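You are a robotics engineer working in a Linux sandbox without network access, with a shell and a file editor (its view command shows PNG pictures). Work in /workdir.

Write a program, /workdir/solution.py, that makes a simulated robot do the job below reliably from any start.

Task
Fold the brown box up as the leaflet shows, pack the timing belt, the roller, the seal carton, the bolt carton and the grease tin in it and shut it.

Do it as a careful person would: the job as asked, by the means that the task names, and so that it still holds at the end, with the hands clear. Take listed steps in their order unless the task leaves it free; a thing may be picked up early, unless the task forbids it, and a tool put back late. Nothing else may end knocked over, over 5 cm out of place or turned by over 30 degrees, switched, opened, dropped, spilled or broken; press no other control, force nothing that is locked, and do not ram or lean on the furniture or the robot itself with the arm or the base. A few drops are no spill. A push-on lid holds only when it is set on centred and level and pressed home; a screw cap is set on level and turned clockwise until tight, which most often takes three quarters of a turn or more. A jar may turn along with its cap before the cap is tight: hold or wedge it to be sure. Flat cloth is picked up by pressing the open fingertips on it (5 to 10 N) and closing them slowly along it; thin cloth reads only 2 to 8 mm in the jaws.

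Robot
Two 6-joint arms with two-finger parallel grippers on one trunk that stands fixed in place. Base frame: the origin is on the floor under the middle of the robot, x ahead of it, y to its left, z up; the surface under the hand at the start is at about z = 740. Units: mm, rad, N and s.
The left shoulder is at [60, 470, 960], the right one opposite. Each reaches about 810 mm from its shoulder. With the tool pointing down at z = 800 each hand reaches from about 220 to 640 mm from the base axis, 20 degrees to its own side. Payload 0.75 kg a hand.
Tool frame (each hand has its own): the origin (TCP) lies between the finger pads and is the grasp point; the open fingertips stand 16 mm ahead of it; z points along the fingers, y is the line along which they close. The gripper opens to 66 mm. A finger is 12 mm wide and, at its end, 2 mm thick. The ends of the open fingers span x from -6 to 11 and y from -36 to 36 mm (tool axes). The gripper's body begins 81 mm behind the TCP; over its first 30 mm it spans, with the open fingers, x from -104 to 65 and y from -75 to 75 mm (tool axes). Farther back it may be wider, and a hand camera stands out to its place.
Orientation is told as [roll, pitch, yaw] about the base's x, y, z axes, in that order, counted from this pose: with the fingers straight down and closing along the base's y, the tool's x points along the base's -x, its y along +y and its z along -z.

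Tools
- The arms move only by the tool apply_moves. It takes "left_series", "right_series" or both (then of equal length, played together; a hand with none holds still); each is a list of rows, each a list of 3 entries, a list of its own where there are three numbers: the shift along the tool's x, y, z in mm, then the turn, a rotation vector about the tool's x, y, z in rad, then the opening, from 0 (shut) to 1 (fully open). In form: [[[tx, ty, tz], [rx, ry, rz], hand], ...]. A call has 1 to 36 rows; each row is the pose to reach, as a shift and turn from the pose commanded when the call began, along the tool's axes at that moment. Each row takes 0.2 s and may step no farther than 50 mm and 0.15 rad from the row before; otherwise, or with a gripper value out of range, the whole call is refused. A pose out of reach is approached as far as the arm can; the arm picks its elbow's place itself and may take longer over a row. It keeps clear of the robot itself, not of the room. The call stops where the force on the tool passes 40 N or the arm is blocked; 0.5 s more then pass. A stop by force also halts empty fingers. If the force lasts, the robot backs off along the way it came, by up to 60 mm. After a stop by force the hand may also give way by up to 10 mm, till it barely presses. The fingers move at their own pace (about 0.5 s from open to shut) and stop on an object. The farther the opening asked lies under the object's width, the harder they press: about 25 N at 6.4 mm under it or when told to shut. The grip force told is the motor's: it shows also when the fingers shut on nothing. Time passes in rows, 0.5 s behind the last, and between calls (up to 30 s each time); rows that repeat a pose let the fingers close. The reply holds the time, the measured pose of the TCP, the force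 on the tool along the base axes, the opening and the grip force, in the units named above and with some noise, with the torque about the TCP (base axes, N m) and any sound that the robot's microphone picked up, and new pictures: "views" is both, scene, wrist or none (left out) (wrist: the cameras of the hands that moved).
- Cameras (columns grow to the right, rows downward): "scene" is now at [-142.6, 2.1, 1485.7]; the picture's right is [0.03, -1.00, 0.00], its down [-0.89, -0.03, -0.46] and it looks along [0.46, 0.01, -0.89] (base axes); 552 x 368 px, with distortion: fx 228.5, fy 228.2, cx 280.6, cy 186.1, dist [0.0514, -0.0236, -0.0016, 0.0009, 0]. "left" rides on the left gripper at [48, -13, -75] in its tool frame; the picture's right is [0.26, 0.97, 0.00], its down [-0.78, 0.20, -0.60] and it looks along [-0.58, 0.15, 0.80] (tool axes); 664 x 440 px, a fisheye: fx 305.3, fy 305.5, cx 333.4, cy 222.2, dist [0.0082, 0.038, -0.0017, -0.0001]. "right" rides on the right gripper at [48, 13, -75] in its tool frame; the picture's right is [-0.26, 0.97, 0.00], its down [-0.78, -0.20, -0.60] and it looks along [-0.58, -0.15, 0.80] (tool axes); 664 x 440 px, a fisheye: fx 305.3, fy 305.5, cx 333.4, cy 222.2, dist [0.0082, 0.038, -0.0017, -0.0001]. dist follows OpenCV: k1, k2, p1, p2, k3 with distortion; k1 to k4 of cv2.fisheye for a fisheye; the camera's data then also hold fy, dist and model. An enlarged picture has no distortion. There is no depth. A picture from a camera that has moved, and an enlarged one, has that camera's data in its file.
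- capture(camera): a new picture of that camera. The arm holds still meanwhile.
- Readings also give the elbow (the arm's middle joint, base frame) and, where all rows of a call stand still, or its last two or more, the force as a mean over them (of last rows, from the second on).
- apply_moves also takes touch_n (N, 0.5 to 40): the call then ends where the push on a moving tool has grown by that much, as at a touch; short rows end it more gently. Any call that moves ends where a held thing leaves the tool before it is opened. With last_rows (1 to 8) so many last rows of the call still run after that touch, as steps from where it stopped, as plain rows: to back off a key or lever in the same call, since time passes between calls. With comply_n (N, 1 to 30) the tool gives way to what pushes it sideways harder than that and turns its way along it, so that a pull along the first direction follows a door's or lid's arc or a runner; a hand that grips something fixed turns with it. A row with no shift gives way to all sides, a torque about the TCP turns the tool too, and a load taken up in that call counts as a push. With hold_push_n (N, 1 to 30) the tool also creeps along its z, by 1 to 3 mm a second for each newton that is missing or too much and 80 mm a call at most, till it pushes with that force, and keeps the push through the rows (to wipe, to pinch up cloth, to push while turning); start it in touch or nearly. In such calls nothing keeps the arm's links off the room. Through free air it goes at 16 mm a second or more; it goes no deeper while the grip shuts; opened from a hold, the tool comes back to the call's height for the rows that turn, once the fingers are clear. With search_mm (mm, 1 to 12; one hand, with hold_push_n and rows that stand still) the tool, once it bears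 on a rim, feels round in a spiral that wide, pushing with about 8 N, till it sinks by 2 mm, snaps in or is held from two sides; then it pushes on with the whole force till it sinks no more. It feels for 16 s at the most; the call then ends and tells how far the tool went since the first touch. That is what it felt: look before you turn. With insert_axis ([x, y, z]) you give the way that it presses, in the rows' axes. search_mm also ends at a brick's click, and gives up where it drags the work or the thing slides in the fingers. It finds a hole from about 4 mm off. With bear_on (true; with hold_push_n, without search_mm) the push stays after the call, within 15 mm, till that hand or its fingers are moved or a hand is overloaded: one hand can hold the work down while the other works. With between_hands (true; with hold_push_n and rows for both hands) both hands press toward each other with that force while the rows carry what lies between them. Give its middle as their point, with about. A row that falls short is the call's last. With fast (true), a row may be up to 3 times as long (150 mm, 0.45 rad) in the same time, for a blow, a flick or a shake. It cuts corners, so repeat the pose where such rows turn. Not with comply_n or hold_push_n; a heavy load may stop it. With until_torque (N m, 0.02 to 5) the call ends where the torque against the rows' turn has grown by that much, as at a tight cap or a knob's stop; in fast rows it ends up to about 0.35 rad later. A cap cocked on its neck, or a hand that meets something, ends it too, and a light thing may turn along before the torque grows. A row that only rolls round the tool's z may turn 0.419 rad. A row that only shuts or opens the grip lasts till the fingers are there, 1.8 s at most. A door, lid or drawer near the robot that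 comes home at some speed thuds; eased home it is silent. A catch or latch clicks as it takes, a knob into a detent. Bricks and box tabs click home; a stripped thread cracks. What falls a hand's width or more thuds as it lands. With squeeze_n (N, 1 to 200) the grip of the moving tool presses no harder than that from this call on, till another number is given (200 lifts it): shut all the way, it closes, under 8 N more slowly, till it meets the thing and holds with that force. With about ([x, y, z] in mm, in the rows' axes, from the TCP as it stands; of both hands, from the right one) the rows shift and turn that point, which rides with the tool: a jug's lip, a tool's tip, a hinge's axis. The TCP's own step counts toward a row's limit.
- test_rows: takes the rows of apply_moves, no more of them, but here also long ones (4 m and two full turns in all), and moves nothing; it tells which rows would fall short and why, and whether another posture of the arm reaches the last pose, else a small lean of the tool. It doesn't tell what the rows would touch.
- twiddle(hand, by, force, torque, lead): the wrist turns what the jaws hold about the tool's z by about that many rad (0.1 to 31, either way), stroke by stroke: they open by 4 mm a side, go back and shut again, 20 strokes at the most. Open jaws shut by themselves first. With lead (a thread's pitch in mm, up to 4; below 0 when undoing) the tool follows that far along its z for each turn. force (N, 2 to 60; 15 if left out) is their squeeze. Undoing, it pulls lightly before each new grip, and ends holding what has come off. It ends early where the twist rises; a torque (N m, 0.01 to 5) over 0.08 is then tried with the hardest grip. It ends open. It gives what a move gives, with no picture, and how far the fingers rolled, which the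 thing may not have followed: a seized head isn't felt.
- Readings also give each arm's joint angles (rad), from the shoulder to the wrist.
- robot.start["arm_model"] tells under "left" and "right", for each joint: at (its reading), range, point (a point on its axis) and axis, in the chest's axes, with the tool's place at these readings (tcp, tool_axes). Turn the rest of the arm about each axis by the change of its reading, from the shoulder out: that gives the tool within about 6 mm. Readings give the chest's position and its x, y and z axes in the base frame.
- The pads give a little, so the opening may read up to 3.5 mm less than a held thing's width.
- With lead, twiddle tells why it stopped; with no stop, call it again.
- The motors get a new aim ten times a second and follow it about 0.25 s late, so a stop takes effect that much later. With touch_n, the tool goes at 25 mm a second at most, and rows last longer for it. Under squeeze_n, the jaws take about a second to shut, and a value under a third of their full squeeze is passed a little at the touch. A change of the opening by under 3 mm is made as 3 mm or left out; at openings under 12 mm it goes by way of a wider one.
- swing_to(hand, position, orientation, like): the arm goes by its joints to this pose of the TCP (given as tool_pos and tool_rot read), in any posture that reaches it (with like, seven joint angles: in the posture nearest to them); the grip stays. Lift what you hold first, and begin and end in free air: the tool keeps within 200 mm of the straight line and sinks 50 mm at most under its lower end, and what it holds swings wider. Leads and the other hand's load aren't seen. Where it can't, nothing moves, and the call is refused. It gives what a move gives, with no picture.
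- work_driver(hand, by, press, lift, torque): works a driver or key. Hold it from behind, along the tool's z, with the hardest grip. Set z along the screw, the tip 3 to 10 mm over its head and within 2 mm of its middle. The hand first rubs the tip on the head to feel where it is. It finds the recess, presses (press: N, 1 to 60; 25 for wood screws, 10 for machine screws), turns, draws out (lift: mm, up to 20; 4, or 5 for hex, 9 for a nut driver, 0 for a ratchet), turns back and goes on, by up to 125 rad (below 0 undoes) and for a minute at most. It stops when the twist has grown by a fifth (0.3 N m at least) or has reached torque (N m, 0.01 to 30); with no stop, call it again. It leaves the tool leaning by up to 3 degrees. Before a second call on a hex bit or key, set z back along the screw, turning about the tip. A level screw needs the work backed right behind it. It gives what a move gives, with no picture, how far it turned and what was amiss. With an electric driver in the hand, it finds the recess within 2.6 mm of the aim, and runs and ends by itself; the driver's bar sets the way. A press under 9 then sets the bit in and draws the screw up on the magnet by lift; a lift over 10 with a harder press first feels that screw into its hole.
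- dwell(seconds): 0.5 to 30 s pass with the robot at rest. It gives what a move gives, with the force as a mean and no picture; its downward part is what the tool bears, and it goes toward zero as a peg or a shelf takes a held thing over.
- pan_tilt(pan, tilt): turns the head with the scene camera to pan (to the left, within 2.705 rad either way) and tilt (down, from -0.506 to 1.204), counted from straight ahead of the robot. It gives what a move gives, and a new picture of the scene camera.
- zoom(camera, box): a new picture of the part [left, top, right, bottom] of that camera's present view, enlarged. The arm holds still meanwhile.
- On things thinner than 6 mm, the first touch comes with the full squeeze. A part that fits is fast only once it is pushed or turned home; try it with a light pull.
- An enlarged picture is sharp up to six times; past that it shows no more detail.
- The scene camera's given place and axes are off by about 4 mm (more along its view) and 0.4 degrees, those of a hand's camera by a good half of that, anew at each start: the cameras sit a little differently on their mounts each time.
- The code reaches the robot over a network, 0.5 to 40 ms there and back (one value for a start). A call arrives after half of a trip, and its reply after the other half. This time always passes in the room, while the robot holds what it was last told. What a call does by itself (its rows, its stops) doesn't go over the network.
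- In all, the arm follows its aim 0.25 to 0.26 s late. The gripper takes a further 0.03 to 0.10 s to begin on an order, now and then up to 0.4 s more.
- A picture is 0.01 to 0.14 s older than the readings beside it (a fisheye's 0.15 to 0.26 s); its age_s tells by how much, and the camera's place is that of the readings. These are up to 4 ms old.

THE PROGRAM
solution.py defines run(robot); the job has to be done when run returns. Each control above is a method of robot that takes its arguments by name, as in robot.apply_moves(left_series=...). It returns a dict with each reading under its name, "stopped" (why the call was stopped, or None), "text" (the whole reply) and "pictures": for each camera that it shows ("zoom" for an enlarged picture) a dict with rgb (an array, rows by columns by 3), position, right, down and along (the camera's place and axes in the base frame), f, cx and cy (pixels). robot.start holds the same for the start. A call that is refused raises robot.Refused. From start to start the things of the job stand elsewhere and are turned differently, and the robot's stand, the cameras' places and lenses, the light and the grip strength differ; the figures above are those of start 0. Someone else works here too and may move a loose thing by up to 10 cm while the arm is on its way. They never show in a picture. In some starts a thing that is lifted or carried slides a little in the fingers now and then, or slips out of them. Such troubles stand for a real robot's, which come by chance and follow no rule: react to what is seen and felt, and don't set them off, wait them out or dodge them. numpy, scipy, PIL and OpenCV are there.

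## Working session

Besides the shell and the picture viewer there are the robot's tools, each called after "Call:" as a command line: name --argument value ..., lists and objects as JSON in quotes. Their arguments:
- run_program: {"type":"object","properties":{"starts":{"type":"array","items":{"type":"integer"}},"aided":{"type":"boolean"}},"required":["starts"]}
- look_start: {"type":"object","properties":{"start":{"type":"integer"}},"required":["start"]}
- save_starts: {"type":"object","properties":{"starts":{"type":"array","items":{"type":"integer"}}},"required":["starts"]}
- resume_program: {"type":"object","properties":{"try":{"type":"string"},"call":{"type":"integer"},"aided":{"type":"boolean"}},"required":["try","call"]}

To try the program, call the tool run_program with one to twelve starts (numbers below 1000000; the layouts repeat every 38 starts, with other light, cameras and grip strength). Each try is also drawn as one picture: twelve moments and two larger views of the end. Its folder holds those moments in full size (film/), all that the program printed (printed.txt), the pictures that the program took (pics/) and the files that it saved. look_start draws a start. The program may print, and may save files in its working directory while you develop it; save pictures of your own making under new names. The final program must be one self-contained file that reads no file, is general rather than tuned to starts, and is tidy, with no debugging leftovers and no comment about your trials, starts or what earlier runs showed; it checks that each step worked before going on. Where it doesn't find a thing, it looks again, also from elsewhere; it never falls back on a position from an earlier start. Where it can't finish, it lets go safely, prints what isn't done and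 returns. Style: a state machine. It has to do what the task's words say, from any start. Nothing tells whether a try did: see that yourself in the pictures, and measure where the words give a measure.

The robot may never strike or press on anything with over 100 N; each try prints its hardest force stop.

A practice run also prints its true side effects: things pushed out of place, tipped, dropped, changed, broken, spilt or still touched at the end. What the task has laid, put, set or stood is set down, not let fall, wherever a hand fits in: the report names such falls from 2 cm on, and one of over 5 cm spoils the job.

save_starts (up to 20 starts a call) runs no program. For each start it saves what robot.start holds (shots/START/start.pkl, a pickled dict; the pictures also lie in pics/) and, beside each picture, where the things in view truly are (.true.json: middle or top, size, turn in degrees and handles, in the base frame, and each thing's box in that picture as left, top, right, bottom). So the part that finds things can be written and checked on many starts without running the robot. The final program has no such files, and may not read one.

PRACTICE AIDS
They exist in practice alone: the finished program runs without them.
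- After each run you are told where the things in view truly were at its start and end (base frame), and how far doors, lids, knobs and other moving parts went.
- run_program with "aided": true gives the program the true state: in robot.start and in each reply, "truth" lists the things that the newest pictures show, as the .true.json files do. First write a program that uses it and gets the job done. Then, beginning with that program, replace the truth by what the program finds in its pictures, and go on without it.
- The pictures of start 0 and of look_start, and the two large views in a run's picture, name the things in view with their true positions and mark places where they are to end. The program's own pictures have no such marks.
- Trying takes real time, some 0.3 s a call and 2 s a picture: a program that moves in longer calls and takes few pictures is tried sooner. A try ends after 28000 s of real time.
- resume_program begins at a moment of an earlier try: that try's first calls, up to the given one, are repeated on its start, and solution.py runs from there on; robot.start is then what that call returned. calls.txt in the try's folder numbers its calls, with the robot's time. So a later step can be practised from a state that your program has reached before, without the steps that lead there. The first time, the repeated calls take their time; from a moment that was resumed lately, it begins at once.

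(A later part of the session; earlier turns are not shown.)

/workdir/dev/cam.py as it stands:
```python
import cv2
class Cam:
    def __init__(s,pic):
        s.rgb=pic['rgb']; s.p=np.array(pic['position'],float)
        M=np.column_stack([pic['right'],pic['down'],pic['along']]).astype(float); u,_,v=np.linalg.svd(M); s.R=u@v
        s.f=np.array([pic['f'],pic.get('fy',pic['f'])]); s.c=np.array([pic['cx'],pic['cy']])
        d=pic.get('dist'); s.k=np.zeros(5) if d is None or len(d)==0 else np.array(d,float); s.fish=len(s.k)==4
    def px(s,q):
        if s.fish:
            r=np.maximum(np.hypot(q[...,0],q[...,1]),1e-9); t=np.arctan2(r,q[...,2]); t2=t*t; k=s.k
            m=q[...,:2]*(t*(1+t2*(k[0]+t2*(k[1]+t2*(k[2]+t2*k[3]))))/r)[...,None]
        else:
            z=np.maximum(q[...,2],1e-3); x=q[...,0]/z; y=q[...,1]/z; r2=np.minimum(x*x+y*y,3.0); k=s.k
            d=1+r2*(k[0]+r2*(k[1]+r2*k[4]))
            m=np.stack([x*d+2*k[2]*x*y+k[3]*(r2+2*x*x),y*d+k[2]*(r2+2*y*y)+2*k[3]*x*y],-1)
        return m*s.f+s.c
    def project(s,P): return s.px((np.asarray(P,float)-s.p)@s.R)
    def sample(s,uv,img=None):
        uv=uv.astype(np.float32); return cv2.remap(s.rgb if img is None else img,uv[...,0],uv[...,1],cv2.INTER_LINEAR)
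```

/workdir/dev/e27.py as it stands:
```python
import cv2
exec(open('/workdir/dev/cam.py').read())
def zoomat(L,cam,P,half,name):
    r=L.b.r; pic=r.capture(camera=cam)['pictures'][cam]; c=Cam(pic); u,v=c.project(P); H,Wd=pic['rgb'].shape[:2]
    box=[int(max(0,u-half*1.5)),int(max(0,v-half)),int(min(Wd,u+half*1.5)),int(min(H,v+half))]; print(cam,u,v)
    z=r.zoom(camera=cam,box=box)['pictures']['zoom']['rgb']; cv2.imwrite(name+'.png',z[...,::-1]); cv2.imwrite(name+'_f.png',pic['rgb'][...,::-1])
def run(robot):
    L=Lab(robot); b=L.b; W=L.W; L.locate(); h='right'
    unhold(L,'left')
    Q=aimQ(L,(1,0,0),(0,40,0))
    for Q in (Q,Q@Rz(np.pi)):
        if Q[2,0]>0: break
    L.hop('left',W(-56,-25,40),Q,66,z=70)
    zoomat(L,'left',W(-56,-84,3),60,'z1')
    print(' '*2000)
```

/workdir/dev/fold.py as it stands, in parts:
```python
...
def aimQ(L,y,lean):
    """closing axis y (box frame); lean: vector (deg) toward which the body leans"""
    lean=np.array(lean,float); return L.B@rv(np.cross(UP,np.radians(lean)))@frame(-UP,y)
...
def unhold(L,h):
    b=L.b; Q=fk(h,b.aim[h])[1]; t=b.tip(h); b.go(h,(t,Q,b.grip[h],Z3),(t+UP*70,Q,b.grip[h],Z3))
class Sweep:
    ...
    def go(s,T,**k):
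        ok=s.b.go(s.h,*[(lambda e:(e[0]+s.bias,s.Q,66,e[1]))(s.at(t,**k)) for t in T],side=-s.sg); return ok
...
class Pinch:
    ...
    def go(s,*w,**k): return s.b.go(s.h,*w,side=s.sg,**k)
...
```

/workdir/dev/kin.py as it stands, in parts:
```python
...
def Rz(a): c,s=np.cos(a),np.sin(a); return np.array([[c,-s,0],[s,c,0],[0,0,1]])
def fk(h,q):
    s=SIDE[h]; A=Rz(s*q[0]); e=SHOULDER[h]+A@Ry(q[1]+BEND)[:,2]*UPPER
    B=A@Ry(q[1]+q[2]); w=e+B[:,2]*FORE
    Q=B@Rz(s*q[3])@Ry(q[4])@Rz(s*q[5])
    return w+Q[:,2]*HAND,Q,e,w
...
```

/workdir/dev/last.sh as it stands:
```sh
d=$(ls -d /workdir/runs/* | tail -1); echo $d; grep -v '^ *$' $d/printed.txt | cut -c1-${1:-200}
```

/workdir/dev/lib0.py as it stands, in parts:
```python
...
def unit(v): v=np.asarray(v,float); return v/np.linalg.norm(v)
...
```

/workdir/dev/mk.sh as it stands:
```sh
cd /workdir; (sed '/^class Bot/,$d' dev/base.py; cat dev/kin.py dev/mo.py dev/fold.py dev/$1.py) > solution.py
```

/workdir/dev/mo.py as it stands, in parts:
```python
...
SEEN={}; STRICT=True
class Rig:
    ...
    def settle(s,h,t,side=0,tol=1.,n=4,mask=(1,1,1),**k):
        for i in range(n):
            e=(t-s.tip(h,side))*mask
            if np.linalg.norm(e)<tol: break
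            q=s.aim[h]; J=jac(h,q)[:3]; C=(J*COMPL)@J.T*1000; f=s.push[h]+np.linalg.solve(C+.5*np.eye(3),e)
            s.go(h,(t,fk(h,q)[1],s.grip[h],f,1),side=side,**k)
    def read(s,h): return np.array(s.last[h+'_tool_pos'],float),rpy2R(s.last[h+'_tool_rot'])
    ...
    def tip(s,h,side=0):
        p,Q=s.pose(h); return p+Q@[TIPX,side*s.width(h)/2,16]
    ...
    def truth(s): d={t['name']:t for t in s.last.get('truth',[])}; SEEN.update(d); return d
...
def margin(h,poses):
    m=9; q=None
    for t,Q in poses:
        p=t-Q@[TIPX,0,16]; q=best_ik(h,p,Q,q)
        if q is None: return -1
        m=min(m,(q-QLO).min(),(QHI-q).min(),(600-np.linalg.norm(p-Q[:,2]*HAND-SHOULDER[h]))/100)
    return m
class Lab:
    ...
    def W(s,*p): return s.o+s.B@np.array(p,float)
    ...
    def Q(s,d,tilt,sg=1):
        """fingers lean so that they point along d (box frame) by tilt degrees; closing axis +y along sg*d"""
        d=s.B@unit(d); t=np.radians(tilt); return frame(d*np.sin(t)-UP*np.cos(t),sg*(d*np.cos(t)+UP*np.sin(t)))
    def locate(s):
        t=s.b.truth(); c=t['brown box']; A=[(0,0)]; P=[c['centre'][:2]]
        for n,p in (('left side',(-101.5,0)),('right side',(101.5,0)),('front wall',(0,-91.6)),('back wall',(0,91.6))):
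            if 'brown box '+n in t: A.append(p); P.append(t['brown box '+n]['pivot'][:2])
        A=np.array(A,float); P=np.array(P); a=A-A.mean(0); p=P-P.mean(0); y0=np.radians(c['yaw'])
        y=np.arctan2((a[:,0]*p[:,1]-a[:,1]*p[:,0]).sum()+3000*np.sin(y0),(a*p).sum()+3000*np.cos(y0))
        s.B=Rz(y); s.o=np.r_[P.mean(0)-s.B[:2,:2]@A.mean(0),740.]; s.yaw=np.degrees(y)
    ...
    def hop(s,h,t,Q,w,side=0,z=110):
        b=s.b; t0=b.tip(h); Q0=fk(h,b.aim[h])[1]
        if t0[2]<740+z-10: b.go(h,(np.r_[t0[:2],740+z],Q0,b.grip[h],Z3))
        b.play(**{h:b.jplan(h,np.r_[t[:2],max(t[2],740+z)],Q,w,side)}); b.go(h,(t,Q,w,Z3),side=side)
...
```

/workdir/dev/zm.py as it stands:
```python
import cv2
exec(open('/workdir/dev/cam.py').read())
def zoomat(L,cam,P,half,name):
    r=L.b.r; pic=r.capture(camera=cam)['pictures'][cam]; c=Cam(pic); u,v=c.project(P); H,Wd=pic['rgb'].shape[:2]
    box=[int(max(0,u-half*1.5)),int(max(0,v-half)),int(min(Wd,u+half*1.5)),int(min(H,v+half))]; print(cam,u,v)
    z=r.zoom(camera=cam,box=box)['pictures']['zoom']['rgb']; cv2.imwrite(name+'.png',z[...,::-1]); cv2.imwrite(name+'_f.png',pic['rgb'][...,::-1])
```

Call:
resume_program --try "044_start3" --call 239 --aided true

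```text
start 3: the program ran to its end; ended at 428 s after 6 calls; force stops 0; side effects: kit box front is still touched; kit box inner is still touched; kit box left side is still touched; picture: runs/046_start3/film.png
truly, at the start (base frame, mm): brown box middle [471.0, -46.0, 741.0], turned -5.0 degrees; timing belt middle [647.0, -276.0, 753.0], turned -160.0 degrees; brown box inside top [471.0, -44.0, 743.0], turned -5.0 degrees; roller middle [495.0, -353.0, 753.0], turned -121.0 degrees; seal carton middle [696.0, 361.0, 751.0], turned 65.0 degrees; bolt carton middle [570.0, 406.0, 752.0], turned -100.0 degrees; grease tin middle [358.0, 323.0, 752.0], turned 149.0 degrees; brown box left front ear middle [336.0, -152.0, 741.0], turned to -0.0 degrees (shut 90.0, open 0.0); brown box left side middle [346.0, -35.0, 741.0], turned to 0.0 degrees (shut 90.0, open 0.0); brown box left back ear middle [355.0, 80.0, 741.0], turned to 0.0 degrees (shut 90.0, open 0.0); brown box left lid wing middle [375.0, 193.0, 741.0], turned to 0.0 degrees (shut 90.0, open 0.0); brown box front wall middle [461.0, -161.0, 741.0], turned to -0.0 degrees (shut 90.0, open 0.0); brown box wall top middle [459.0, -188.0, 741.0], turned to -0.0 degrees (shut 90.0, open 0.0); brown box inner wall middle [456.0, -215.0, 741.0], turned to 0.0 degrees (shut 90.0, open 0.0); brown box back wall middle [480.0, 70.0, 741.0], turned to -0.0 degrees (shut 90.0, open 0.0); brown box lid middle [490.0, 180.0, 741.0], turned to 0.0 degrees (shut 90.0, open 0.0)
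truly, at the end (base frame, mm): brown box middle [407.0, -137.0, 741.0], turned -2.0 degrees; timing belt middle [647.0, -276.0, 753.0], turned -160.0 degrees; brown box inside top [407.0, -135.0, 743.0], turned -2.0 degrees; roller middle [495.0, -353.0, 753.0], turned -121.0 degrees; seal carton middle [696.0, 361.0, 751.0], turned 65.0 degrees; bolt carton middle [570.0, 406.0, 752.0], turned -100.0 degrees; grease tin middle [358.0, 323.0, 752.0], turned 149.0 degrees; brown box front wall middle [404.0, -228.0, 766.0], turned to 90.0 degrees (shut 90.0, open 0.0); brown box inner wall middle [404.0, -222.0, 768.0], turned to 109.4 degrees (shut 90.0, open 0.0); brown box wall top middle [404.0, -225.0, 791.0], turned to 70.7 degrees (shut 90.0, open 0.0); brown box left side middle [305.0, -133.0, 766.0], turned to 89.3 degrees (shut 90.0, open 0.0); brown box left front ear middle [331.0, -222.0, 766.0], turned to 89.6 degrees (shut 90.0, open 0.0); brown box left back ear middle [336.0, -43.0, 766.0], turned to 83.7 degrees (shut 90.0, open 0.0); brown box right side middle [509.0, -141.0, 766.0], turned to 89.5 degrees (shut 90.0, open 0.0); brown box back wall middle [411.0, -21.0, 742.0], turned to 0.0 degrees (shut 90.0, open 0.0); brown box right back ear middle [485.0, -48.0, 766.0], turned to 83.3 degrees (shut 90.0, open 0.0)
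truly, parts that move: brown box left front ear turns from 90 (shut) to 0 (open) degrees: -0 at the start, -0 to 89.6 on the way, 89.6 at the end; brown box left side turns from 90 (shut) to 0 (open) degrees: 0 at the start, 0 to 89.5 on the way, 89.3 at the end; brown box left back ear turns from 90 (shut) to 0 (open) degrees: 0 at the start, 0 to 83.7 on the way, 83.7 at the end; brown box left lid wing turns from 90 (shut) to 0 (open) degrees: 0 at the start, 0 to 0.3 on the way, 0.3 at the end; brown box front wall turns from 90 (shut) to 0 (open) degrees: -0 at the start, -0 to 90.4 on the way, 90 at the end; brown box wall top turns from 90 (shut) to 0 (open) degrees: -0 at the start, -0 to 70.7 on the way, 70.7 at the end; brown box inner wall turns from 90 (shut) to 0 (open) degrees: 0 at the start, 0 to 117.7 on the way, 109.4 at the end; brown box back wall turns from 90 (shut) to 0 (open) degrees: -0 at the start, -0.1 to 0.3 on the way, 0 at the end
restored 0.0 /workdir/runs/044_start3/st.pkl
left 353.204805020117 83.59944998749356
```

```bash
cd /workdir; sh dev/last.sh 400; cd runs/046_start3; python -c "
import cv2,numpy as np
a=cv2.imread('z1_f.png');b=cv2.imread('z1.png');print(a.shape,b.shape)
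b=cv2.resize(b,(664,440));cv2.imwrite('/workdir/pics/m.png',np.hstack([a,b]))"
```

```text
/workdir/runs/046_start3
restored 0.0 /workdir/runs/044_start3/st.pkl
left 353.204805020117 83.59944998749356
(440, 664, 3) (664, 664, 3)
```

View /workdir/pics/m.png

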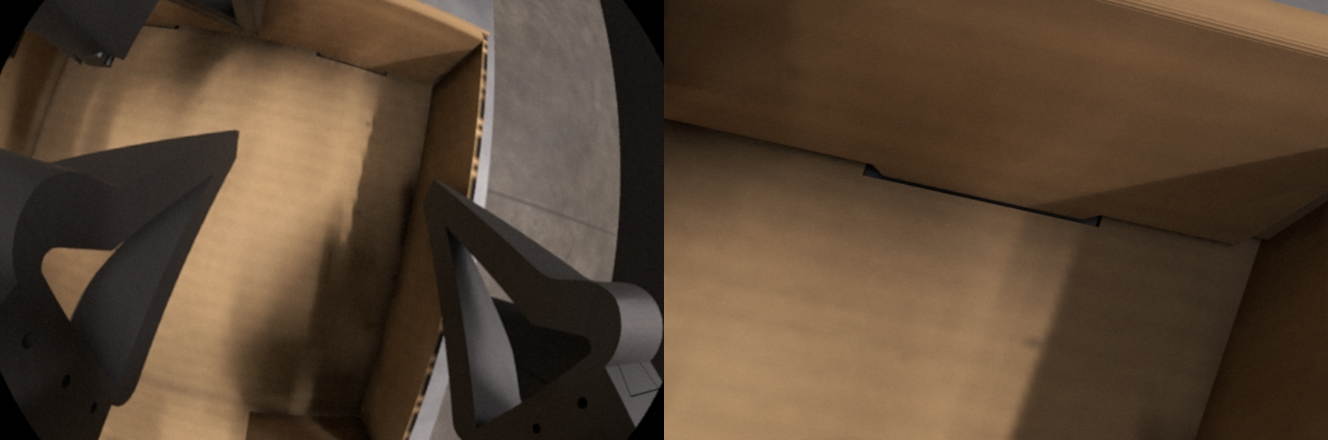

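```bash
cd /workdir; cat dev/zm.py > dev/e27.py; cat >> dev/e27.py <<'E'
def run(robot):
    L=Lab(robot); b=L.b; W=L.W; L.locate(); h='left'
    def sh(t):
        b.truth(); print(t,'tip',(b.tip(h)-L.o)@L.B,'F',np.array(b.last[h+'_ft_force'])@L.B,'w',b.last['right_grip_width'],b.last['right_grasp_force'],[SEEN.get('brown box '+n,{}).get('now') for n in ('front wall','wall top','inner wall')])
    unhold(L,'left')
    d=unit([-.45,.9,0]); Q=aimQ(L,np.cross(-UP,d),d*56); print(Q[:,0])
    L.hop('left',W(-68,-88,72),Q,0,z=80); sh('over')
    for F in (3,8,13,18,23,28):
        b.go(h,(W(-68,-88,56),Q,0,-F*UP,3)); sh(F)
    b.go(h,(W(-68,-88,75),Q,0,Z3,3)); sh('off')
    b.go('right',(b.tip('right'),fk('right',b.aim['right'])[1],40,Z3,3),kw=dict(squeeze_n=200)); sh('open')
    print(' '*2000)
E
sh dev/mk.sh e27
```

```text
(no output)
```

Call:
resume_program --try "044_start3" --call 239 --aided true

```text
start 3: the program ran to its end; ended at 433 s after 11 calls; force stops 0; side effects: kit box front is still touched; kit box inner is still touched; picture: runs/047_start3/film.png
truly, at the start (base frame, mm): brown box middle [471.0, -46.0, 741.0], turned -5.0 degrees; timing belt middle [647.0, -276.0, 753.0], turned -160.0 degrees; brown box inside top [471.0, -44.0, 743.0], turned -5.0 degrees; roller middle [495.0, -353.0, 753.0], turned -121.0 degrees; seal carton middle [696.0, 361.0, 751.0], turned 65.0 degrees; bolt carton middle [570.0, 406.0, 752.0], turned -100.0 degrees; grease tin middle [358.0, 323.0, 752.0], turned 149.0 degrees; brown box left front ear middle [336.0, -152.0, 741.0], turned to -0.0 degrees (shut 90.0, open 0.0); brown box left side middle [346.0, -35.0, 741.0], turned to 0.0 degrees (shut 90.0, open 0.0); brown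 box left back ear middle [355.0, 80.0, 741.0], turned to 0.0 degrees (shut 90.0, open 0.0); brown box left lid wing middle [375.0, 193.0, 741.0], turned to 0.0 degrees (shut 90.0, open 0.0); brown box front wall middle [461.0, -161.0, 741.0], turned to -0.0 degrees (shut 90.0, open 0.0); brown box wall top middle [459.0, -188.0, 741.0], turned to -0.0 degrees (shut 90.0, open 0.0); brown box inner wall middle [456.0, -215.0, 741.0], turned to 0.0 degrees (shut 90.0, open 0.0); brown box back wall middle [480.0, 70.0, 741.0], turned to -0.0 degrees (shut 90.0, open 0.0); brown box lid middle [490.0, 180.0, 741.0], turned to 0.0 degrees (shut 90.0, open 0.0)
truly, at the end (base frame, mm): brown box middle [403.0, -149.0, 741.0], turned -1.0 degrees; timing belt middle [647.0, -276.0, 753.0], turned -160.0 degrees; brown box inside top [403.0, -147.0, 743.0], turned -1.0 degrees; roller middle [495.0, -353.0, 753.0], turned -121.0 degrees; seal carton middle [696.0, 361.0, 751.0], turned 65.0 degrees; bolt carton middle [570.0, 406.0, 752.0], turned -100.0 degrees; brown box front wall middle [402.0, -244.0, 765.0], turned to 81.0 degrees (shut 90.0, open 0.0); brown box inner wall middle [402.0, -223.0, 783.0], turned to 79.1 degrees (shut 90.0, open 0.0); brown box wall top middle [402.0, -245.0, 792.0], turned to 48.0 degrees (shut 90.0, open 0.0); brown box left side middle [301.0, -147.0, 766.0], turned to 88.4 degrees (shut 90.0, open 0.0); brown box right side middle [505.0, -150.0, 766.0], turned to 89.5 degrees (shut 90.0, open 0.0); brown box left back ear middle [329.0, -56.0, 766.0], turned to 83.5 degrees (shut 90.0, open 0.0); brown box right back ear middle [480.0, -58.0, 766.0], turned to 83.1 degrees (shut 90.0, open 0.0); brown box back wall middle [405.0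, -33.0, 741.0], turned to 0.0 degrees (shut 90.0, open 0.0); brown box left lid wing middle [291.0, 83.0, 742.0], turned to 0.3 degrees (shut 90.0, open 0.0); brown box lid middle [407.0, 78.0, 741.0], turned to -0.0 degrees (shut 90.0, open 0.0)
truly, parts that move: brown box left front ear turns from 90 (shut) to 0 (open) degrees: -0 at the start, -0 to -0 on the way, -0 at the end; brown box left side turns from 90 (shut) to 0 (open) degrees: 0 at the start, 0 to 89.5 on the way, 88.4 at the end; brown box left back ear turns from 90 (shut) to 0 (open) degrees: 0 at the start, 0 to 83.7 on the way, 83.5 at the end; brown box left lid wing turns from 90 (shut) to 0 (open) degrees: 0 at the start, 0 to 0.3 on the way, 0.3 at the end; brown box front wall turns from 90 (shut) to 0 (open) degrees: -0 at the start, -0 to 90.4 on the way, 81 at the end; brown box wall top turns from 90 (shut) to 0 (open) degrees: -0 at the start, -0 to 70.2 on the way, 48 at the end; brown box inner wall turns from 90 (shut) to 0 (open) degrees: 0 at the start, 0 to 117.7 on the way, 79.1 at the end; brown box back wall turns from 90 (shut) to 0 (open) degrees: -0 at the start, -0.1 to 0.3 on the way, 0 at the end
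1.5  3.2] w 8.8 8.4 [90.0, 70.1, 109.9]
13 tip [-66.9 -84.9  40.2] F [ 0.2  1.1 10.7] w 8.8 9.0 [90.0, 70.1, 109.9]
18 tip [-67.3 -84.7  39.9] F [ 0.3 -1.6 14.7] w 8.8 9.1 [90.0, 70.1, 109.9]
23 tip [-67.4 -84.7  39.8] F [ 0.1 -0.2 18.7] w 8.8 8.9 [90.0, 70.1, 109.9]
28 tip [-67.2 -84.8  39.7] F [ 0.3 -3.3 23.5] w 8.8 9.3 [90.0, 70.2, 109.9]
off tip [-66.1 -83.5  62.9] F [ 0.7 -2.  -3. ] w 8.8 9.0 [90.0, 70.2, 109.9]
open tip [-66.1 -83.6  63.4] F [ 0.8 -2.6 -3.2] w 40.2 0.7 [81.0, 48.0, 79.1]
```

```bash
cd /workdir; sh dev/last.sh 400
```

```text
/workdir/runs/047_start3
restored 0.0 /workdir/runs/044_start3/st.pkl
[-0.2  0.5 -0.8]
over tip [-65.5 -89.2  71.9] F [-1.7  3.4  1.6] w 8.8 9.2 [90.0, 70.1, 109.9]
3 tip [-66.7 -86.5  47.1] F [-0.1  3.6  2.5] w 8.8 9.1 [90.0, 70.1, 109.9]
8 tip [-66.9 -84.9  40.7] F [ 0.8 -1.5  3.2] w 8.8 8.4 [90.0, 70.1, 109.9]
13 tip [-66.9 -84.9  40.2] F [ 0.2  1.1 10.7] w 8.8 9.0 [90.0, 70.1, 109.9]
18 tip [-67.3 -84.7  39.9] F [ 0.3 -1.6 14.7] w 8.8 9.1 [90.0, 70.1, 109.9]
23 tip [-67.4 -84.7  39.8] F [ 0.1 -0.2 18.7] w 8.8 8.9 [90.0, 70.1, 109.9]
28 tip [-67.2 -84.8  39.7] F [ 0.3 -3.3 23.5] w 8.8 9.3 [90.0, 70.2, 109.9]
off tip [-66.1 -83.5  62.9] F [ 0.7 -2.  -3. ] w 8.8 9.0 [90.0, 70.2, 109.9]
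open tip [-66.1 -83.6  63.4] F [ 0.8 -2.6 -3.2] w 40.2 0.7 [81.0, 48.0, 79.1]
```

```bash
cd /workdir; python - <<'E'
s=open('dev/e27.py').read()
s=s.replace("    unhold(L,'left')\n","    b.go('right',(b.tip('right'),fk('right',b.aim['right'])[1],0,-6*UP,3)); unhold(L,'left'); L.locate(); print(L.o)\n")
open('dev/e27.py','w').write(s)
E
sh dev/mk.sh e27
```

```text
(no output)
```

Call:
resume_program --try "044_start3" --call 239 --aided true

```text
start 3: the program ran to its end; ended at 434 s after 12 calls; force stops 0; side effects: none; picture: runs/048_start3/film.png
truly, at the start (base frame, mm): brown box middle [471.0, -46.0, 741.0], turned -5.0 degrees; timing belt middle [647.0, -276.0, 753.0], turned -160.0 degrees; brown box inside top [471.0, -44.0, 743.0], turned -5.0 degrees; roller middle [495.0, -353.0, 753.0], turned -121.0 degrees; seal carton middle [696.0, 361.0, 751.0], turned 65.0 degrees; bolt carton middle [570.0, 406.0, 752.0], turned -100.0 degrees; grease tin middle [358.0, 323.0, 752.0], turned 149.0 degrees; brown box left front ear middle [336.0, -152.0, 741.0], turned to -0.0 degrees (shut 90.0, open 0.0); brown box left side middle [346.0, -35.0, 741.0], turned to 0.0 degrees (shut 90.0, open 0.0); brown box left back ear middle [355.0, 80.0, 741.0], turned to 0.0 degrees (shut 90.0, open 0.0); brown box left lid wing middle [375.0, 193.0, 741.0], turned to 0.0 degrees (shut 90.0, open 0.0); brown box front wall middle [461.0, -161.0, 741.0], turned to -0.0 degrees (shut 90.0, open 0.0); brown box wall top middle [459.0, -188.0, 741.0], turned to -0.0 degrees (shut 90.0, open 0.0); brown box inner wall middle [456.0, -215.0, 741.0], turned to 0.0 degrees (shut 90.0, open 0.0); brown box back wall middle [480.0, 70.0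, 741.0], turned to -0.0 degrees (shut 90.0, open 0.0); brown box lid middle [490.0, 180.0, 741.0], turned to 0.0 degrees (shut 90.0, open 0.0)
truly, at the end (base frame, mm): brown box middle [402.0, -132.0, 741.0], turned -1.0 degrees; timing belt middle [647.0, -276.0, 753.0], turned -160.0 degrees; brown box inside top [402.0, -131.0, 743.0], turned -1.0 degrees; roller middle [495.0, -353.0, 753.0], turned -121.0 degrees; seal carton middle [696.0, 361.0, 751.0], turned 65.0 degrees; bolt carton middle [570.0, 406.0, 752.0], turned -100.0 degrees; brown box inner wall middle [401.0, -217.0, 768.0], turned to 106.1 degrees (shut 90.0, open 0.0); brown box front wall middle [401.0, -224.0, 766.0], turned to 89.7 degrees (shut 90.0, open 0.0); brown box wall top middle [401.0, -221.0, 791.0], turned to 72.7 degrees (shut 90.0, open 0.0); brown box left side middle [300.0, -131.0, 766.0], turned to 88.5 degrees (shut 90.0, open 0.0); brown box right side middle [504.0, -134.0, 766.0], turned to 89.5 degrees (shut 90.0, open 0.0); brown box left back ear middle [328.0, -40.0, 766.0], turned to 83.6 degrees (shut 90.0, open 0.0); brown box right back ear middle [479.0, -42.0, 766.0], turned to 83.2 degrees (shut 90.0, open 0.0); brown box back wall middle [404.0, -16.0, 742.0], turned to 0.3 degrees (shut 90.0, open 0.0); brown box left lid wing middle [290.0, 99.0, 742.0], turned to 0.3 degrees (shut 90.0, open 0.0); brown box lid middle [406.0, 94.0, 742.0], turned to -0.3 degrees (shut 90.0, open 0.0)
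truly, parts that move: brown box left front ear turns from 90 (shut) to 0 (open) degrees: -0 at the start, -0 to -0 on the way, -0 at the end; brown box left side turns from 90 (shut) to 0 (open) degrees: 0 at the start, 0 to 89.5 on the way, 88.5 at the end; brown box left back ear turns from 90 (shut) to 0 (open) degrees: 0 at the start, 0 to 83.7 on the way, 83.6 at the end; brown box left lid wing turns from 90 (shut) to 0 (open) degrees: 0 at the start, 0 to 0.3 on the way, 0.3 at the end; brown box front wall turns from 90 (shut) to 0 (open) degrees: -0 at the start, -0 to 90.4 on the way, 89.7 at the end; brown box wall top turns from 90 (shut) to 0 (open) degrees: -0 at the start, -0 to 73.8 on the way, 72.7 at the end; brown box inner wall turns from 90 (shut) to 0 (open) degrees: 0 at the start, 0 to 117.7 on the way, 106.1 at the end; brown box back wall turns from 90 (shut) to 0 (open) degrees: -0 at the start, -1.9 to 0.7 on the way, 0.3 at the end
  6.7 11.2] w 8.8 8.5 [89.9, 70.8, 109.3]
13 tip [-65. -87.  50.] F [-2.1  6.  14.4] w 8.9 9.1 [89.8, 72.8, 107.3]
18 tip [-64.3 -82.2  36.8] F [ 0.6 -0.1 11.3] w 8.8 9.0 [89.8, 73.8, 106.4]
23 tip [-64.5 -82.2  36.4] F [ 0.1  0.  17.3] w 8.8 8.9 [89.8, 73.8, 106.5]
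28 tip [-64.7 -82.   36.3] F [ 0.6 -3.9 21.6] w 8.8 9.1 [89.8, 73.7, 106.5]
off tip [-67.  -83.4  61.3] F [-0.4 -1.3 -2.2] w 8.8 9.0 [89.8, 73.7, 106.5]
open tip [-66.8 -83.7  62.1] F [ 0.9 -3.9 -2.4] w 40.0 0.0 [89.7, 72.7, 106.1]
```

```bash
cd /workdir; sh dev/last.sh 400
```

```text
/workdir/runs/048_start3
restored 0.0 /workdir/runs/044_start3/st.pkl
[ 402.4 -129.6  740. ]
[-0.2  0.5 -0.8]
over tip [-66.8 -89.1  71. ] F [-0.5  3.5  2.2] w 8.8 9.4 [90.0, 69.7, 110.3]
3 tip [-67.  -89.5  57.4] F [-1.7  6.4  6.2] w 8.8 8.9 [90.0, 69.8, 110.2]
8 tip [-66.4 -88.5  54.9] F [-1.6  6.7 11.2] w 8.8 8.5 [89.9, 70.8, 109.3]
13 tip [-65. -87.  50.] F [-2.1  6.  14.4] w 8.9 9.1 [89.8, 72.8, 107.3]
18 tip [-64.3 -82.2  36.8] F [ 0.6 -0.1 11.3] w 8.8 9.0 [89.8, 73.8, 106.4]
23 tip [-64.5 -82.2  36.4] F [ 0.1  0.  17.3] w 8.8 8.9 [89.8, 73.8, 106.5]
28 tip [-64.7 -82.   36.3] F [ 0.6 -3.9 21.6] w 8.8 9.1 [89.8, 73.7, 106.5]
off tip [-67.  -83.4  61.3] F [-0.4 -1.3 -2.2] w 8.8 9.0 [89.8, 73.7, 106.5]
open tip [-66.8 -83.7  62.1] F [ 0.9 -3.9 -2.4] w 40.0 0.0 [89.7, 72.7, 106.1]
```

```bash
cd /workdir; tail -n 3 runs/048_start3/calls.txt; cat dev/zm.py > dev/e28.py; cat >> dev/e28.py <<'E'
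def run(robot):
    L=Lab(robot); b=L.b; W=L.W; L.locate(); h='right'
    def sh(t):
        b.truth(); print(t,'tip',(b.tip(h)-L.o)@L.B,'F',np.array(b.last[h+'_ft_force'])@L.B,[SEEN.get('brown box '+n,{}).get('now') for n in ('front wall','wall top','inner wall')])
    b.go('left',(W(-50,60,110),fk('left',b.aim['left'])[1],0,Z3))
    Q=aimQ(L,(1,0,0),(0,0,0))
    if margin(h,[(W(0,-86,52),Q)])<.2: Q=Q@Rz(np.pi)
    t=W(0,-86,52)
    L.hop(h,t+UP*8,Q,66,z=80); b.settle(h,t+UP*8); sh('over')
    f=b.push[h]*[1,1,0]
    for F in (3,8,13,18,23,28,33):
        b.go(h,(t,Q,66,f-F*UP,3)); sh(F)
    b.go(h,(t+UP*30,Q,66,Z3,3)); sh('off')
    print(' '*2000)
E
sh dev/mk.sh e28
```

```text
249 431.8 s apply_moves
250 433.1 s apply_moves
251 434.2 s apply_moves
```

Call:
resume_program --try "048_start3" --call 251 --aided true

```text
start 3: the program crashed; ended at 436 s after 1 calls; force stops 0; side effects: none; picture: runs/049_start3/film.png
truly, at the start (base frame, mm): brown box middle [471.0, -46.0, 741.0], turned -5.0 degrees; timing belt middle [647.0, -276.0, 753.0], turned -160.0 degrees; brown box inside top [471.0, -44.0, 743.0], turned -5.0 degrees; roller middle [495.0, -353.0, 753.0], turned -121.0 degrees; seal carton middle [696.0, 361.0, 751.0], turned 65.0 degrees; bolt carton middle [570.0, 406.0, 752.0], turned -100.0 degrees; grease tin middle [358.0, 323.0, 752.0], turned 149.0 degrees; brown box left front ear middle [336.0, -152.0, 741.0], turned to -0.0 degrees (shut 90.0, open 0.0); brown box left side middle [346.0, -35.0, 741.0], turned to 0.0 degrees (shut 90.0, open 0.0); brown box left back ear middle [355.0, 80.0, 741.0], turned to 0.0 degrees (shut 90.0, open 0.0); brown box left lid wing middle [375.0, 193.0, 741.0],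 turned to 0.0 degrees (shut 90.0, open 0.0); brown box front wall middle [461.0, -161.0, 741.0], turned to -0.0 degrees (shut 90.0, open 0.0); brown box wall top middle [459.0, -188.0, 741.0], turned to -0.0 degrees (shut 90.0, open 0.0); brown box inner wall middle [456.0, -215.0, 741.0], turned to 0.0 degrees (shut 90.0, open 0.0); brown box back wall middle [480.0, 70.0, 741.0], turned to -0.0 degrees (shut 90.0, open 0.0); brown box lid middle [490.0, 180.0, 741.0], turned to 0.0 degrees (shut 90.0, open 0.0)
truly, at the end (base frame, mm): brown box middle [402.0, -132.0, 741.0], turned -1.0 degrees; timing belt middle [647.0, -276.0, 753.0], turned -160.0 degrees; brown box inside top [402.0, -131.0, 743.0], turned -1.0 degrees; roller middle [495.0, -353.0, 753.0], turned -121.0 degrees; seal carton middle [696.0, 361.0, 751.0], turned 65.0 degrees; bolt carton middle [570.0, 406.0, 752.0], turned -100.0 degrees; grease tin middle [358.0, 323.0, 752.0], turned 149.0 degrees; brown box inner wall middle [401.0, -217.0, 768.0], turned to 106.1 degrees (shut 90.0, open 0.0); brown box front wall middle [401.0, -224.0, 766.0], turned to 89.7 degrees (shut 90.0, open 0.0); brown box wall top middle [401.0, -221.0, 791.0], turned to 72.7 degrees (shut 90.0, open 0.0); brown box left side middle [300.0, -131.0, 766.0], turned to 88.5 degrees (shut 90.0, open 0.0); brown box left back ear middle [328.0, -40.0, 766.0], turned to 83.6 degrees (shut 90.0, open 0.0); brown box right side middle [504.0, -134.0, 766.0], turned to 89.5 degrees (shut 90.0, open 0.0); brown box back wall middle [404.0, -16.0, 742.0], turned to 0.3 degrees (shut 90.0, open 0.0); brown box right back ear middle [479.0, -42.0, 766.0], turned to 83.2 degrees (shut 90.0, open 0.0); brown box lid middle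 [406.0, 94.0, 742.0], turned to -0.3 degrees (shut 90.0, open 0.0)
truly, parts that move: brown box left front ear turns from 90 (shut) to 0 (open) degrees: -0 at the start, -0 to -0 on the way, -0 at the end; brown box left side turns from 90 (shut) to 0 (open) degrees: 0 at the start, 0 to 89.5 on the way, 88.5 at the end; brown box left back ear turns from 90 (shut) to 0 (open) degrees: 0 at the start, 0 to 83.7 on the way, 83.6 at the end; brown box left lid wing turns from 90 (shut) to 0 (open) degrees: 0 at the start, 0 to 0.3 on the way, 0.3 at the end; brown box front wall turns from 90 (shut) to 0 (open) degrees: -0 at the start, -0 to 90.4 on the way, 89.7 at the end; brown box wall top turns from 90 (shut) to 0 (open) degrees: -0 at the start, -0 to 73.8 on the way, 72.7 at the end; brown box inner wall turns from 90 (shut) to 0 (open) degrees: 0 at the start, 0 to 117.7 on the way, 106.1 at the end; brown box back wall turns from 90 (shut) to 0 (open) degrees: -0 at the start, -1.9 to 0.7 on the way, 0.3 at the end
restored 1.0 /workdir/runs/048_start3/st.pkl
   NOTE left hand out of reach, approached as far as the arm can: row 4 (row 4: the arm can't take that pose from this posture; short by 19.0 mm and 0.0 rad)
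Traceback (most recent call last):
  File "solution.py", line 309, in run
    b.go('left',(W(-50,60,110),fk('left',b.aim['left'])[1],0,Z3))
    ~~~~^^^^^^^^^^^^^^^^^^^^^^^^^^^^^^^^^^^^^^^^^^^^^^^^^^^^^^^^^
  File "solution.py", line 133, in go
    def go(s,h,*way,kw={},**k): return s.play(kw,**{h:s.plan(h,way,**k)})
                                       ~~~~~~^^^^^^^^^^^^^^^^^^^^^^^^^^^^
  File "solution.py", line 130, in play
    s.keep(); assert not STRICT or 'held thing' in s.last['text'],angs(s); return False
                     ^^^^^^^^^^^^^^^^^^^^^^^^^^^^^^^^^^^^^^^^^^^^
AssertionError: bw=0 fw=90 iw=106 lbe=84 llw=0 ls=88 l=-0 rbe=83 rs=90 wt=73 box [402, -132, 741] -1
```

```bash
cd /workdir; sh dev/last.sh 400
```

```text
/workdir/runs/049_start3
restored 1.0 /workdir/runs/048_start3/st.pkl
   NOTE left hand out of reach, approached as far as the arm can: row 4 (row 4: the arm can't take that pose from this posture; short by 19.0 mm and 0.0 rad)
Traceback (most recent call last):
  File "solution.py", line 309, in run
    b.go('left',(W(-50,60,110),fk('left',b.aim['left'])[1],0,Z3))
    ~~~~^^^^^^^^^^^^^^^^^^^^^^^^^^^^^^^^^^^^^^^^^^^^^^^^^^^^^^^^^
  File "solution.py", line 133, in go
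    def go(s,h,*way,kw={},**k): return s.play(kw,**{h:s.plan(h,way,**k)})
                                       ~~~~~~^^^^^^^^^^^^^^^^^^^^^^^^^^^^
  File "solution.py", line 130, in play
    s.keep(); assert not STRICT or 'held thing' in s.last['text'],angs(s); return False
                     ^^^^^^^^^^^^^^^^^^^^^^^^^^^^^^^^^^^^^^^^^^^^
AssertionError: bw=0 fw=90 iw=106 lbe=84 llw=0 ls=88 l=-0 rbe=83 rs=90 wt=73 box [402, -132, 741] -1
```

```bash
cd /workdir; sed -i "s/    b.go('left',(W(-50,60,110).*/    L.park('left')/" dev/e28.py; sh dev/mk.sh e28
```

```text
(no output)
```

Call:
resume_program --try "048_start3" --call 251 --aided true

```text
start 3: the program ran to its end; ended at 458 s after 16 calls; force stops 0; side effects: none; picture: runs/050_start3/film.png
truly, at the start (base frame, mm): brown box middle [471.0, -46.0, 741.0], turned -5.0 degrees; timing belt middle [647.0, -276.0, 753.0], turned -160.0 degrees; brown box inside top [471.0, -44.0, 743.0], turned -5.0 degrees; roller middle [495.0, -353.0, 753.0], turned -121.0 degrees; seal carton middle [696.0, 361.0, 751.0], turned 65.0 degrees; bolt carton middle [570.0, 406.0, 752.0], turned -100.0 degrees; grease tin middle [358.0, 323.0, 752.0], turned 149.0 degrees; brown box left front ear middle [336.0, -152.0, 741.0], turned to -0.0 degrees (shut 90.0, open 0.0); brown box left side middle [346.0, -35.0, 741.0], turned to 0.0 degrees (shut 90.0, open 0.0); brown box left back ear middle [355.0, 80.0, 741.0], turned to 0.0 degrees (shut 90.0, open 0.0); brown box left lid wing middle [375.0, 193.0, 741.0], turned to 0.0 degrees (shut 90.0, open 0.0); brown box front wall middle [461.0, -161.0, 741.0], turned to -0.0 degrees (shut 90.0, open 0.0); brown box wall top middle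 [459.0, -188.0, 741.0], turned to -0.0 degrees (shut 90.0, open 0.0); brown box inner wall middle [456.0, -215.0, 741.0], turned to 0.0 degrees (shut 90.0, open 0.0); brown box back wall middle [480.0, 70.0, 741.0], turned to -0.0 degrees (shut 90.0, open 0.0); brown box lid middle [490.0, 180.0, 741.0], turned to 0.0 degrees (shut 90.0, open 0.0)
truly, at the end (base frame, mm): brown box middle [399.0, -134.0, 742.0], turned -1.0 degrees; timing belt middle [647.0, -276.0, 753.0], turned -160.0 degrees; brown box inside top [399.0, -133.0, 743.0], turned -1.0 degrees; roller middle [495.0, -353.0, 753.0], turned -121.0 degrees; seal carton middle [696.0, 361.0, 751.0], turned 65.0 degrees; bolt carton middle [570.0, 406.0, 752.0], turned -100.0 degrees; grease tin middle [358.0, 323.0, 752.0], turned 149.0 degrees; brown box wall top middle [397.0, -223.0, 790.0], turned to 88.7 degrees (shut 90.0, open 0.0); brown box inner wall middle [397.0, -219.0, 766.0], turned to 90.4 degrees (shut 90.0, open 0.0); brown box front wall middle [397.0, -226.0, 766.0], turned to 89.4 degrees (shut 90.0, open 0.0); brown box left front ear middle [325.0, -222.0, 766.0], turned to 89.6 degrees (shut 90.0, open 0.0); brown box right side middle [501.0, -136.0, 766.0], turned to 89.5 degrees (shut 90.0, open 0.0); brown box left side middle [297.0, -133.0, 766.0], turned to 89.1 degrees (shut 90.0, open 0.0); brown box left back ear middle [325.0, -42.0, 766.0], turned to 83.6 degrees (shut 90.0, open 0.0); brown box back wall middle [401.0, -19.0, 742.0], turned to -0.0 degrees (shut 90.0, open 0.0); brown box lid middle [403.0, 92.0, 741.0], turned to 0.0 degrees (shut 90.0, open 0.0)
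truly, parts that move: brown box left front ear turns from 90 (shut) to 0 (open) degrees: -0 at the start, -0 to 90.1 on the way, 89.6 at the end; brown box left side turns from 90 (shut) to 0 (open) degrees: 0 at the start, 0 to 89.1 on the way, 89.1 at the end; brown box left back ear turns from 90 (shut) to 0 (open) degrees: 0 at the start, 0 to 83.6 on the way, 83.6 at the end; brown box left lid wing turns from 90 (shut) to 0 (open) degrees: 0 at the start, 0 to 0.3 on the way, 0.3 at the end; brown box front wall turns from 90 (shut) to 0 (open) degrees: -0 at the start, -0 to 89.9 on the way, 89.4 at the end; brown box wall top turns from 90 (shut) to 0 (open) degrees: -0 at the start, -0 to 88.7 on the way, 88.7 at the end; brown box inner wall turns from 90 (shut) to 0 (open) degrees: 0 at the start, 0 to 106.1 on the way, 90.4 at the end; brown box back wall turns from 90 (shut) to 0 (open) degrees: -0 at the start, -0.1 to 0.3 on the way, -0 at the end
, 74.2, 104.6]
8 tip [  0.4 -87.2  52.9] F [-0.   0.2 12.9] [89.6, 78.2, 100.8]
   NOTE heard: click, click
13 tip [  0.3 -87.1  52.7] F [ 1.8  0.8 17.6] [89.5, 80.5, 98.6]
18 tip [  0.4 -86.9  52.7] F [ 2.3  1.1 20.9] [89.8, 80.5, 98.6]
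23 tip [  0.3 -86.9  52.6] F [ 2.3  1.1 24.3] [89.9, 81.1, 97.9]
28 tip [  0.3 -87.2  52.4] F [ 2.4  1.5 25.2] [89.6, 83.9, 95.2]
33 tip [  0.3 -87.2  51.6] F [ 3.7  1.3 28.9] [89.5, 88.3, 90.9]
off tip [ -1.4 -84.3  82.3] F [-0.2 -0.2 -2.5] [89.4, 88.7, 90.4]
```

```bash
cd /workdir; sh dev/last.sh 400
```

```text
/workdir/runs/050_start3
restored 1.0 /workdir/runs/048_start3/st.pkl
over tip [  0.  -86.8  58.1] F [1.8 1.  0.1] [89.7, 72.7, 106.1]
3 tip [  0.5 -87.1  53.4] F [-0.4 -0.4 10.3] [89.8, 74.2, 104.6]
8 tip [  0.4 -87.2  52.9] F [-0.   0.2 12.9] [89.6, 78.2, 100.8]
   NOTE heard: click, click
13 tip [  0.3 -87.1  52.7] F [ 1.8  0.8 17.6] [89.5, 80.5, 98.6]
18 tip [  0.4 -86.9  52.7] F [ 2.3  1.1 20.9] [89.8, 80.5, 98.6]
23 tip [  0.3 -86.9  52.6] F [ 2.3  1.1 24.3] [89.9, 81.1, 97.9]
28 tip [  0.3 -87.2  52.4] F [ 2.4  1.5 25.2] [89.6, 83.9, 95.2]
33 tip [  0.3 -87.2  51.6] F [ 3.7  1.3 28.9] [89.5, 88.3, 90.9]
off tip [ -1.4 -84.3  82.3] F [-0.2 -0.2 -2.5] [89.4, 88.7, 90.4]
```

```bash
cd /workdir; cat > dev/e29.py <<'E'
def run(robot):
    L=Lab(robot); b=L.b; W=L.W; L.locate(); h='right'
    def sh(t):
        b.truth(); print(t,'tip',(b.tip(h)-L.o)@L.B,'F',np.array(b.last[h+'_ft_force'])@L.B,'w',b.last[h+'_grip_width'],b.last[h+'_grasp_force'],[SEEN.get('brown box '+n,{}).get('now') for n in ('front wall','wall top','inner wall')])
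    Q=aimQ(L,(0,1,0),(0,0,0)); sh('start')
    b.go(h,(W(0,-82,38),Q,24,2*UP,4)); sh('up')
    b.go(h,(W(0,-88,38),Q,0,Z3,3)); sh('sq')
    for z in (36,33,30,27,24,21,18):
        b.go(h,(W(0,-88,z),Q,0,-28*UP,3)); sh(f'down {z}')
    b.go(h,(b.tip(h),Q,0,Z3,3)); sh('free')
    b.go(h,(b.tip(h),Q,30,Z3,3)); sh('open')
    print(' '*2000)
E
sh dev/mk.sh e29
```

```text
(no output)
```

Call:
resume_program --try "040_start3" --call 221 --aided true

```text
start 3: the program crashed; ended at 398 s after 6 calls; force stops 1, the hardest at 40 N; side effects: kit box front is still touched; kit box inner is still touched; picture: runs/051_start3/film.png
truly, at the start (base frame, mm): brown box middle [471.0, -46.0, 741.0], turned -5.0 degrees; timing belt middle [647.0, -276.0, 753.0], turned -160.0 degrees; brown box inside top [471.0, -44.0, 743.0], turned -5.0 degrees; roller middle [495.0, -353.0, 753.0], turned -121.0 degrees; seal carton middle [696.0, 361.0, 751.0], turned 65.0 degrees; bolt carton middle [570.0, 406.0, 752.0], turned -100.0 degrees; grease tin middle [358.0, 323.0, 752.0], turned 149.0 degrees; brown box left front ear middle [336.0, -152.0, 741.0], turned to -0.0 degrees (shut 90.0, open 0.0); brown box left side middle [346.0, -35.0, 741.0], turned to 0.0 degrees (shut 90.0, open 0.0); brown box left back ear middle [355.0, 80.0, 741.0], turned to 0.0 degrees (shut 90.0, open 0.0); brown box left lid wing middle [375.0, 193.0, 741.0], turned to 0.0 degrees (shut 90.0, open 0.0); brown box front wall middle [461.0, -161.0, 741.0], turned to -0.0 degrees (shut 90.0, open 0.0); brown box wall top middle [459.0, -188.0, 741.0], turned to -0.0 degrees (shut 90.0, open 0.0); brown box inner wall middle [456.0, -215.0, 741.0], turned to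 0.0 degrees (shut 90.0, open 0.0); brown box back wall middle [480.0, 70.0, 741.0], turned to -0.0 degrees (shut 90.0, open 0.0); brown box lid middle [490.0, 180.0, 741.0], turned to 0.0 degrees (shut 90.0, open 0.0)
truly, at the end (base frame, mm): brown box middle [402.0, -129.0, 741.0], turned -1.0 degrees; timing belt middle [647.0, -276.0, 753.0], turned -160.0 degrees; brown box inside top [402.0, -127.0, 743.0], turned -1.0 degrees; roller middle [495.0, -353.0, 753.0], turned -121.0 degrees; seal carton middle [696.0, 361.0, 751.0], turned 65.0 degrees; bolt carton middle [570.0, 406.0, 752.0], turned -100.0 degrees; grease tin middle [358.0, 323.0, 752.0], turned 149.0 degrees; brown box wall top middle [401.0, -217.0, 790.0], turned to 75.4 degrees (shut 90.0, open 0.0); brown box inner wall middle [401.0, -209.0, 768.0], turned to 92.9 degrees (shut 90.0, open 0.0); brown box front wall middle [401.0, -221.0, 766.0], turned to 89.9 degrees (shut 90.0, open 0.0); brown box back wall middle [403.0, -13.0, 742.0], turned to 0.2 degrees (shut 90.0, open 0.0); brown box right front ear middle [473.0, -218.0, 766.0], turned to 89.6 degrees (shut 90.0, open 0.0); brown box left back ear middle [328.0, -37.0, 766.0], turned to 83.7 degrees (shut 90.0, open 0.0); brown box right back ear middle [478.0, -39.0, 766.0], turned to 83.2 degrees (shut 90.0, open 0.0); brown box left side middle [300.0, -128.0, 766.0], turned to 89.5 degrees (shut 90.0, open 0.0); brown box right side middle [504.0, -130.0, 766.0], turned to 89.5 degrees (shut 90.0, open 0.0)
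truly, parts that move: brown box left front ear turns from 90 (shut) to 0 (open) degrees: -0 at the start, -0 to 89.6 on the way, 89.6 at the end; brown box left side turns from 90 (shut) to 0 (open) degrees: 0 at the start, 0 to 92 on the way, 89.5 at the end; brown box left back ear turns from 90 (shut) to 0 (open) degrees: 0 at the start, -34 to 148.5 on the way, 83.7 at the end; brown box left lid wing turns from 90 (shut) to 0 (open) degrees: 0 at the start, 0 to 0.3 on the way, 0.3 at the end; brown box front wall turns from 90 (shut) to 0 (open) degrees: -0 at the start, -0.2 to 89.9 on the way, 89.9 at the end; brown box wall top turns from 90 (shut) to 0 (open) degrees: -0 at the start, -0 to 79.6 on the way, 75.4 at the end; brown box inner wall turns from 90 (shut) to 0 (open) degrees: 0 at the start, -0.1 to 92.9 on the way, 92.9 at the end; brown box back wall turns from 90 (shut) to 0 (open) degrees: -0 at the start, -0 to 0.5 on the way, 0.2 at the end
restored 0.0 /workdir/runs/040_start3/st.pkl
start tip [  3.6 -83.8  16.8] F [-3.4  0.3  4.8] w 27.5 1.3 [87.9, 79.6, 77.1]
   NOTE stopped in row 4 (right hand): the held thing left the tool; the commanded pose is now the measured one
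up tip [  0.9 -82.3  40.6] F [-0.8 -0.7  4.2] w 24.1 0.9 [89.8, 66.8, 63.5]
sq tip [  2.6 -87.6  40.2] F [3.5 2.1 0.5] w 10.9 20.5 [89.4, 76.7, 91.4]
down 36 tip [  2.8 -88.   40.3] F [-0.2 -0.6 31.3] w 10.9 20.7 [89.3, 76.7, 91.5]
down 33 tip [  3.1 -87.8  39.8] F [-3.5 -2.8 38.2] w 10.9 21.0 [89.4, 76.8, 91.5]
down 30 tip [  3.  -87.2  39.3] F [-5.1 -4.1 37.9] w 11.0 20.7 [89.8, 75.9, 92.4]
   NOTE stopped in row 3 (right hand): the force on the tool passed its limit at 40 N (the readings are from after the stop); the commanded pose is now the measured one
Traceback (most recent call last):
  File "solution.py", line 307, in run
    b.go(h,(W(0,-88,z),Q,0,-28*UP,3)); sh(f'down {z}')
    ~~~~^^^^^^^^^^^^^^^^^^^^^^^^^^^^^
  File "solution.py", line 133, in go
    def go(s,h,*way,kw={},**k): return s.play(kw,**{h:s.plan(h,way,**k)})
                                       ~~~~~~^^^^^^^^^^^^^^^^^^^^^^^^^^^^
  File "solution.py", line 130, in play
    s.keep(); assert not STRICT or 'held thing' in s.last['text'],angs(s); return False
                     ^^^^^^^^^^^^^^^^^^^^^^^^^^^^^^^^^^^^^^^^^^^^
AssertionError: bw=0 fw=90 iw=93 lbe=84 lfe=90 ls=90 rbe=83 rfe=90 wt=75 box [402, -129, 741] -1
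```

```bash
cd /workdir; sh dev/last.sh 400
```

```text
/workdir/runs/051_start3
restored 0.0 /workdir/runs/040_start3/st.pkl
start tip [  3.6 -83.8  16.8] F [-3.4  0.3  4.8] w 27.5 1.3 [87.9, 79.6, 77.1]
   NOTE stopped in row 4 (right hand): the held thing left the tool; the commanded pose is now the measured one
up tip [  0.9 -82.3  40.6] F [-0.8 -0.7  4.2] w 24.1 0.9 [89.8, 66.8, 63.5]
sq tip [  2.6 -87.6  40.2] F [3.5 2.1 0.5] w 10.9 20.5 [89.4, 76.7, 91.4]
down 36 tip [  2.8 -88.   40.3] F [-0.2 -0.6 31.3] w 10.9 20.7 [89.3, 76.7, 91.5]
down 33 tip [  3.1 -87.8  39.8] F [-3.5 -2.8 38.2] w 10.9 21.0 [89.4, 76.8, 91.5]
down 30 tip [  3.  -87.2  39.3] F [-5.1 -4.1 37.9] w 11.0 20.7 [89.8, 75.9, 92.4]
   NOTE stopped in row 3 (right hand): the force on the tool passed its limit at 40 N (the readings are from after the stop); the commanded pose is now the measured one
Traceback (most recent call last):
  File "solution.py", line 307, in run
    b.go(h,(W(0,-88,z),Q,0,-28*UP,3)); sh(f'down {z}')
    ~~~~^^^^^^^^^^^^^^^^^^^^^^^^^^^^^
  File "solution.py", line 133, in go
    def go(s,h,*way,kw={},**k): return s.play(kw,**{h:s.plan(h,way,**k)})
                                       ~~~~~~^^^^^^^^^^^^^^^^^^^^^^^^^^^^
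  File "solution.py", line 130, in play
    s.keep(); assert not STRICT or 'held thing' in s.last['text'],angs(s); return False
                     ^^^^^^^^^^^^^^^^^^^^^^^^^^^^^^^^^^^^^^^^^^^^
AssertionError: bw=0 fw=90 iw=93 lbe=84 lfe=90 ls=90 rbe=83 rfe=90 wt=75 box [402, -129, 741] -1
```

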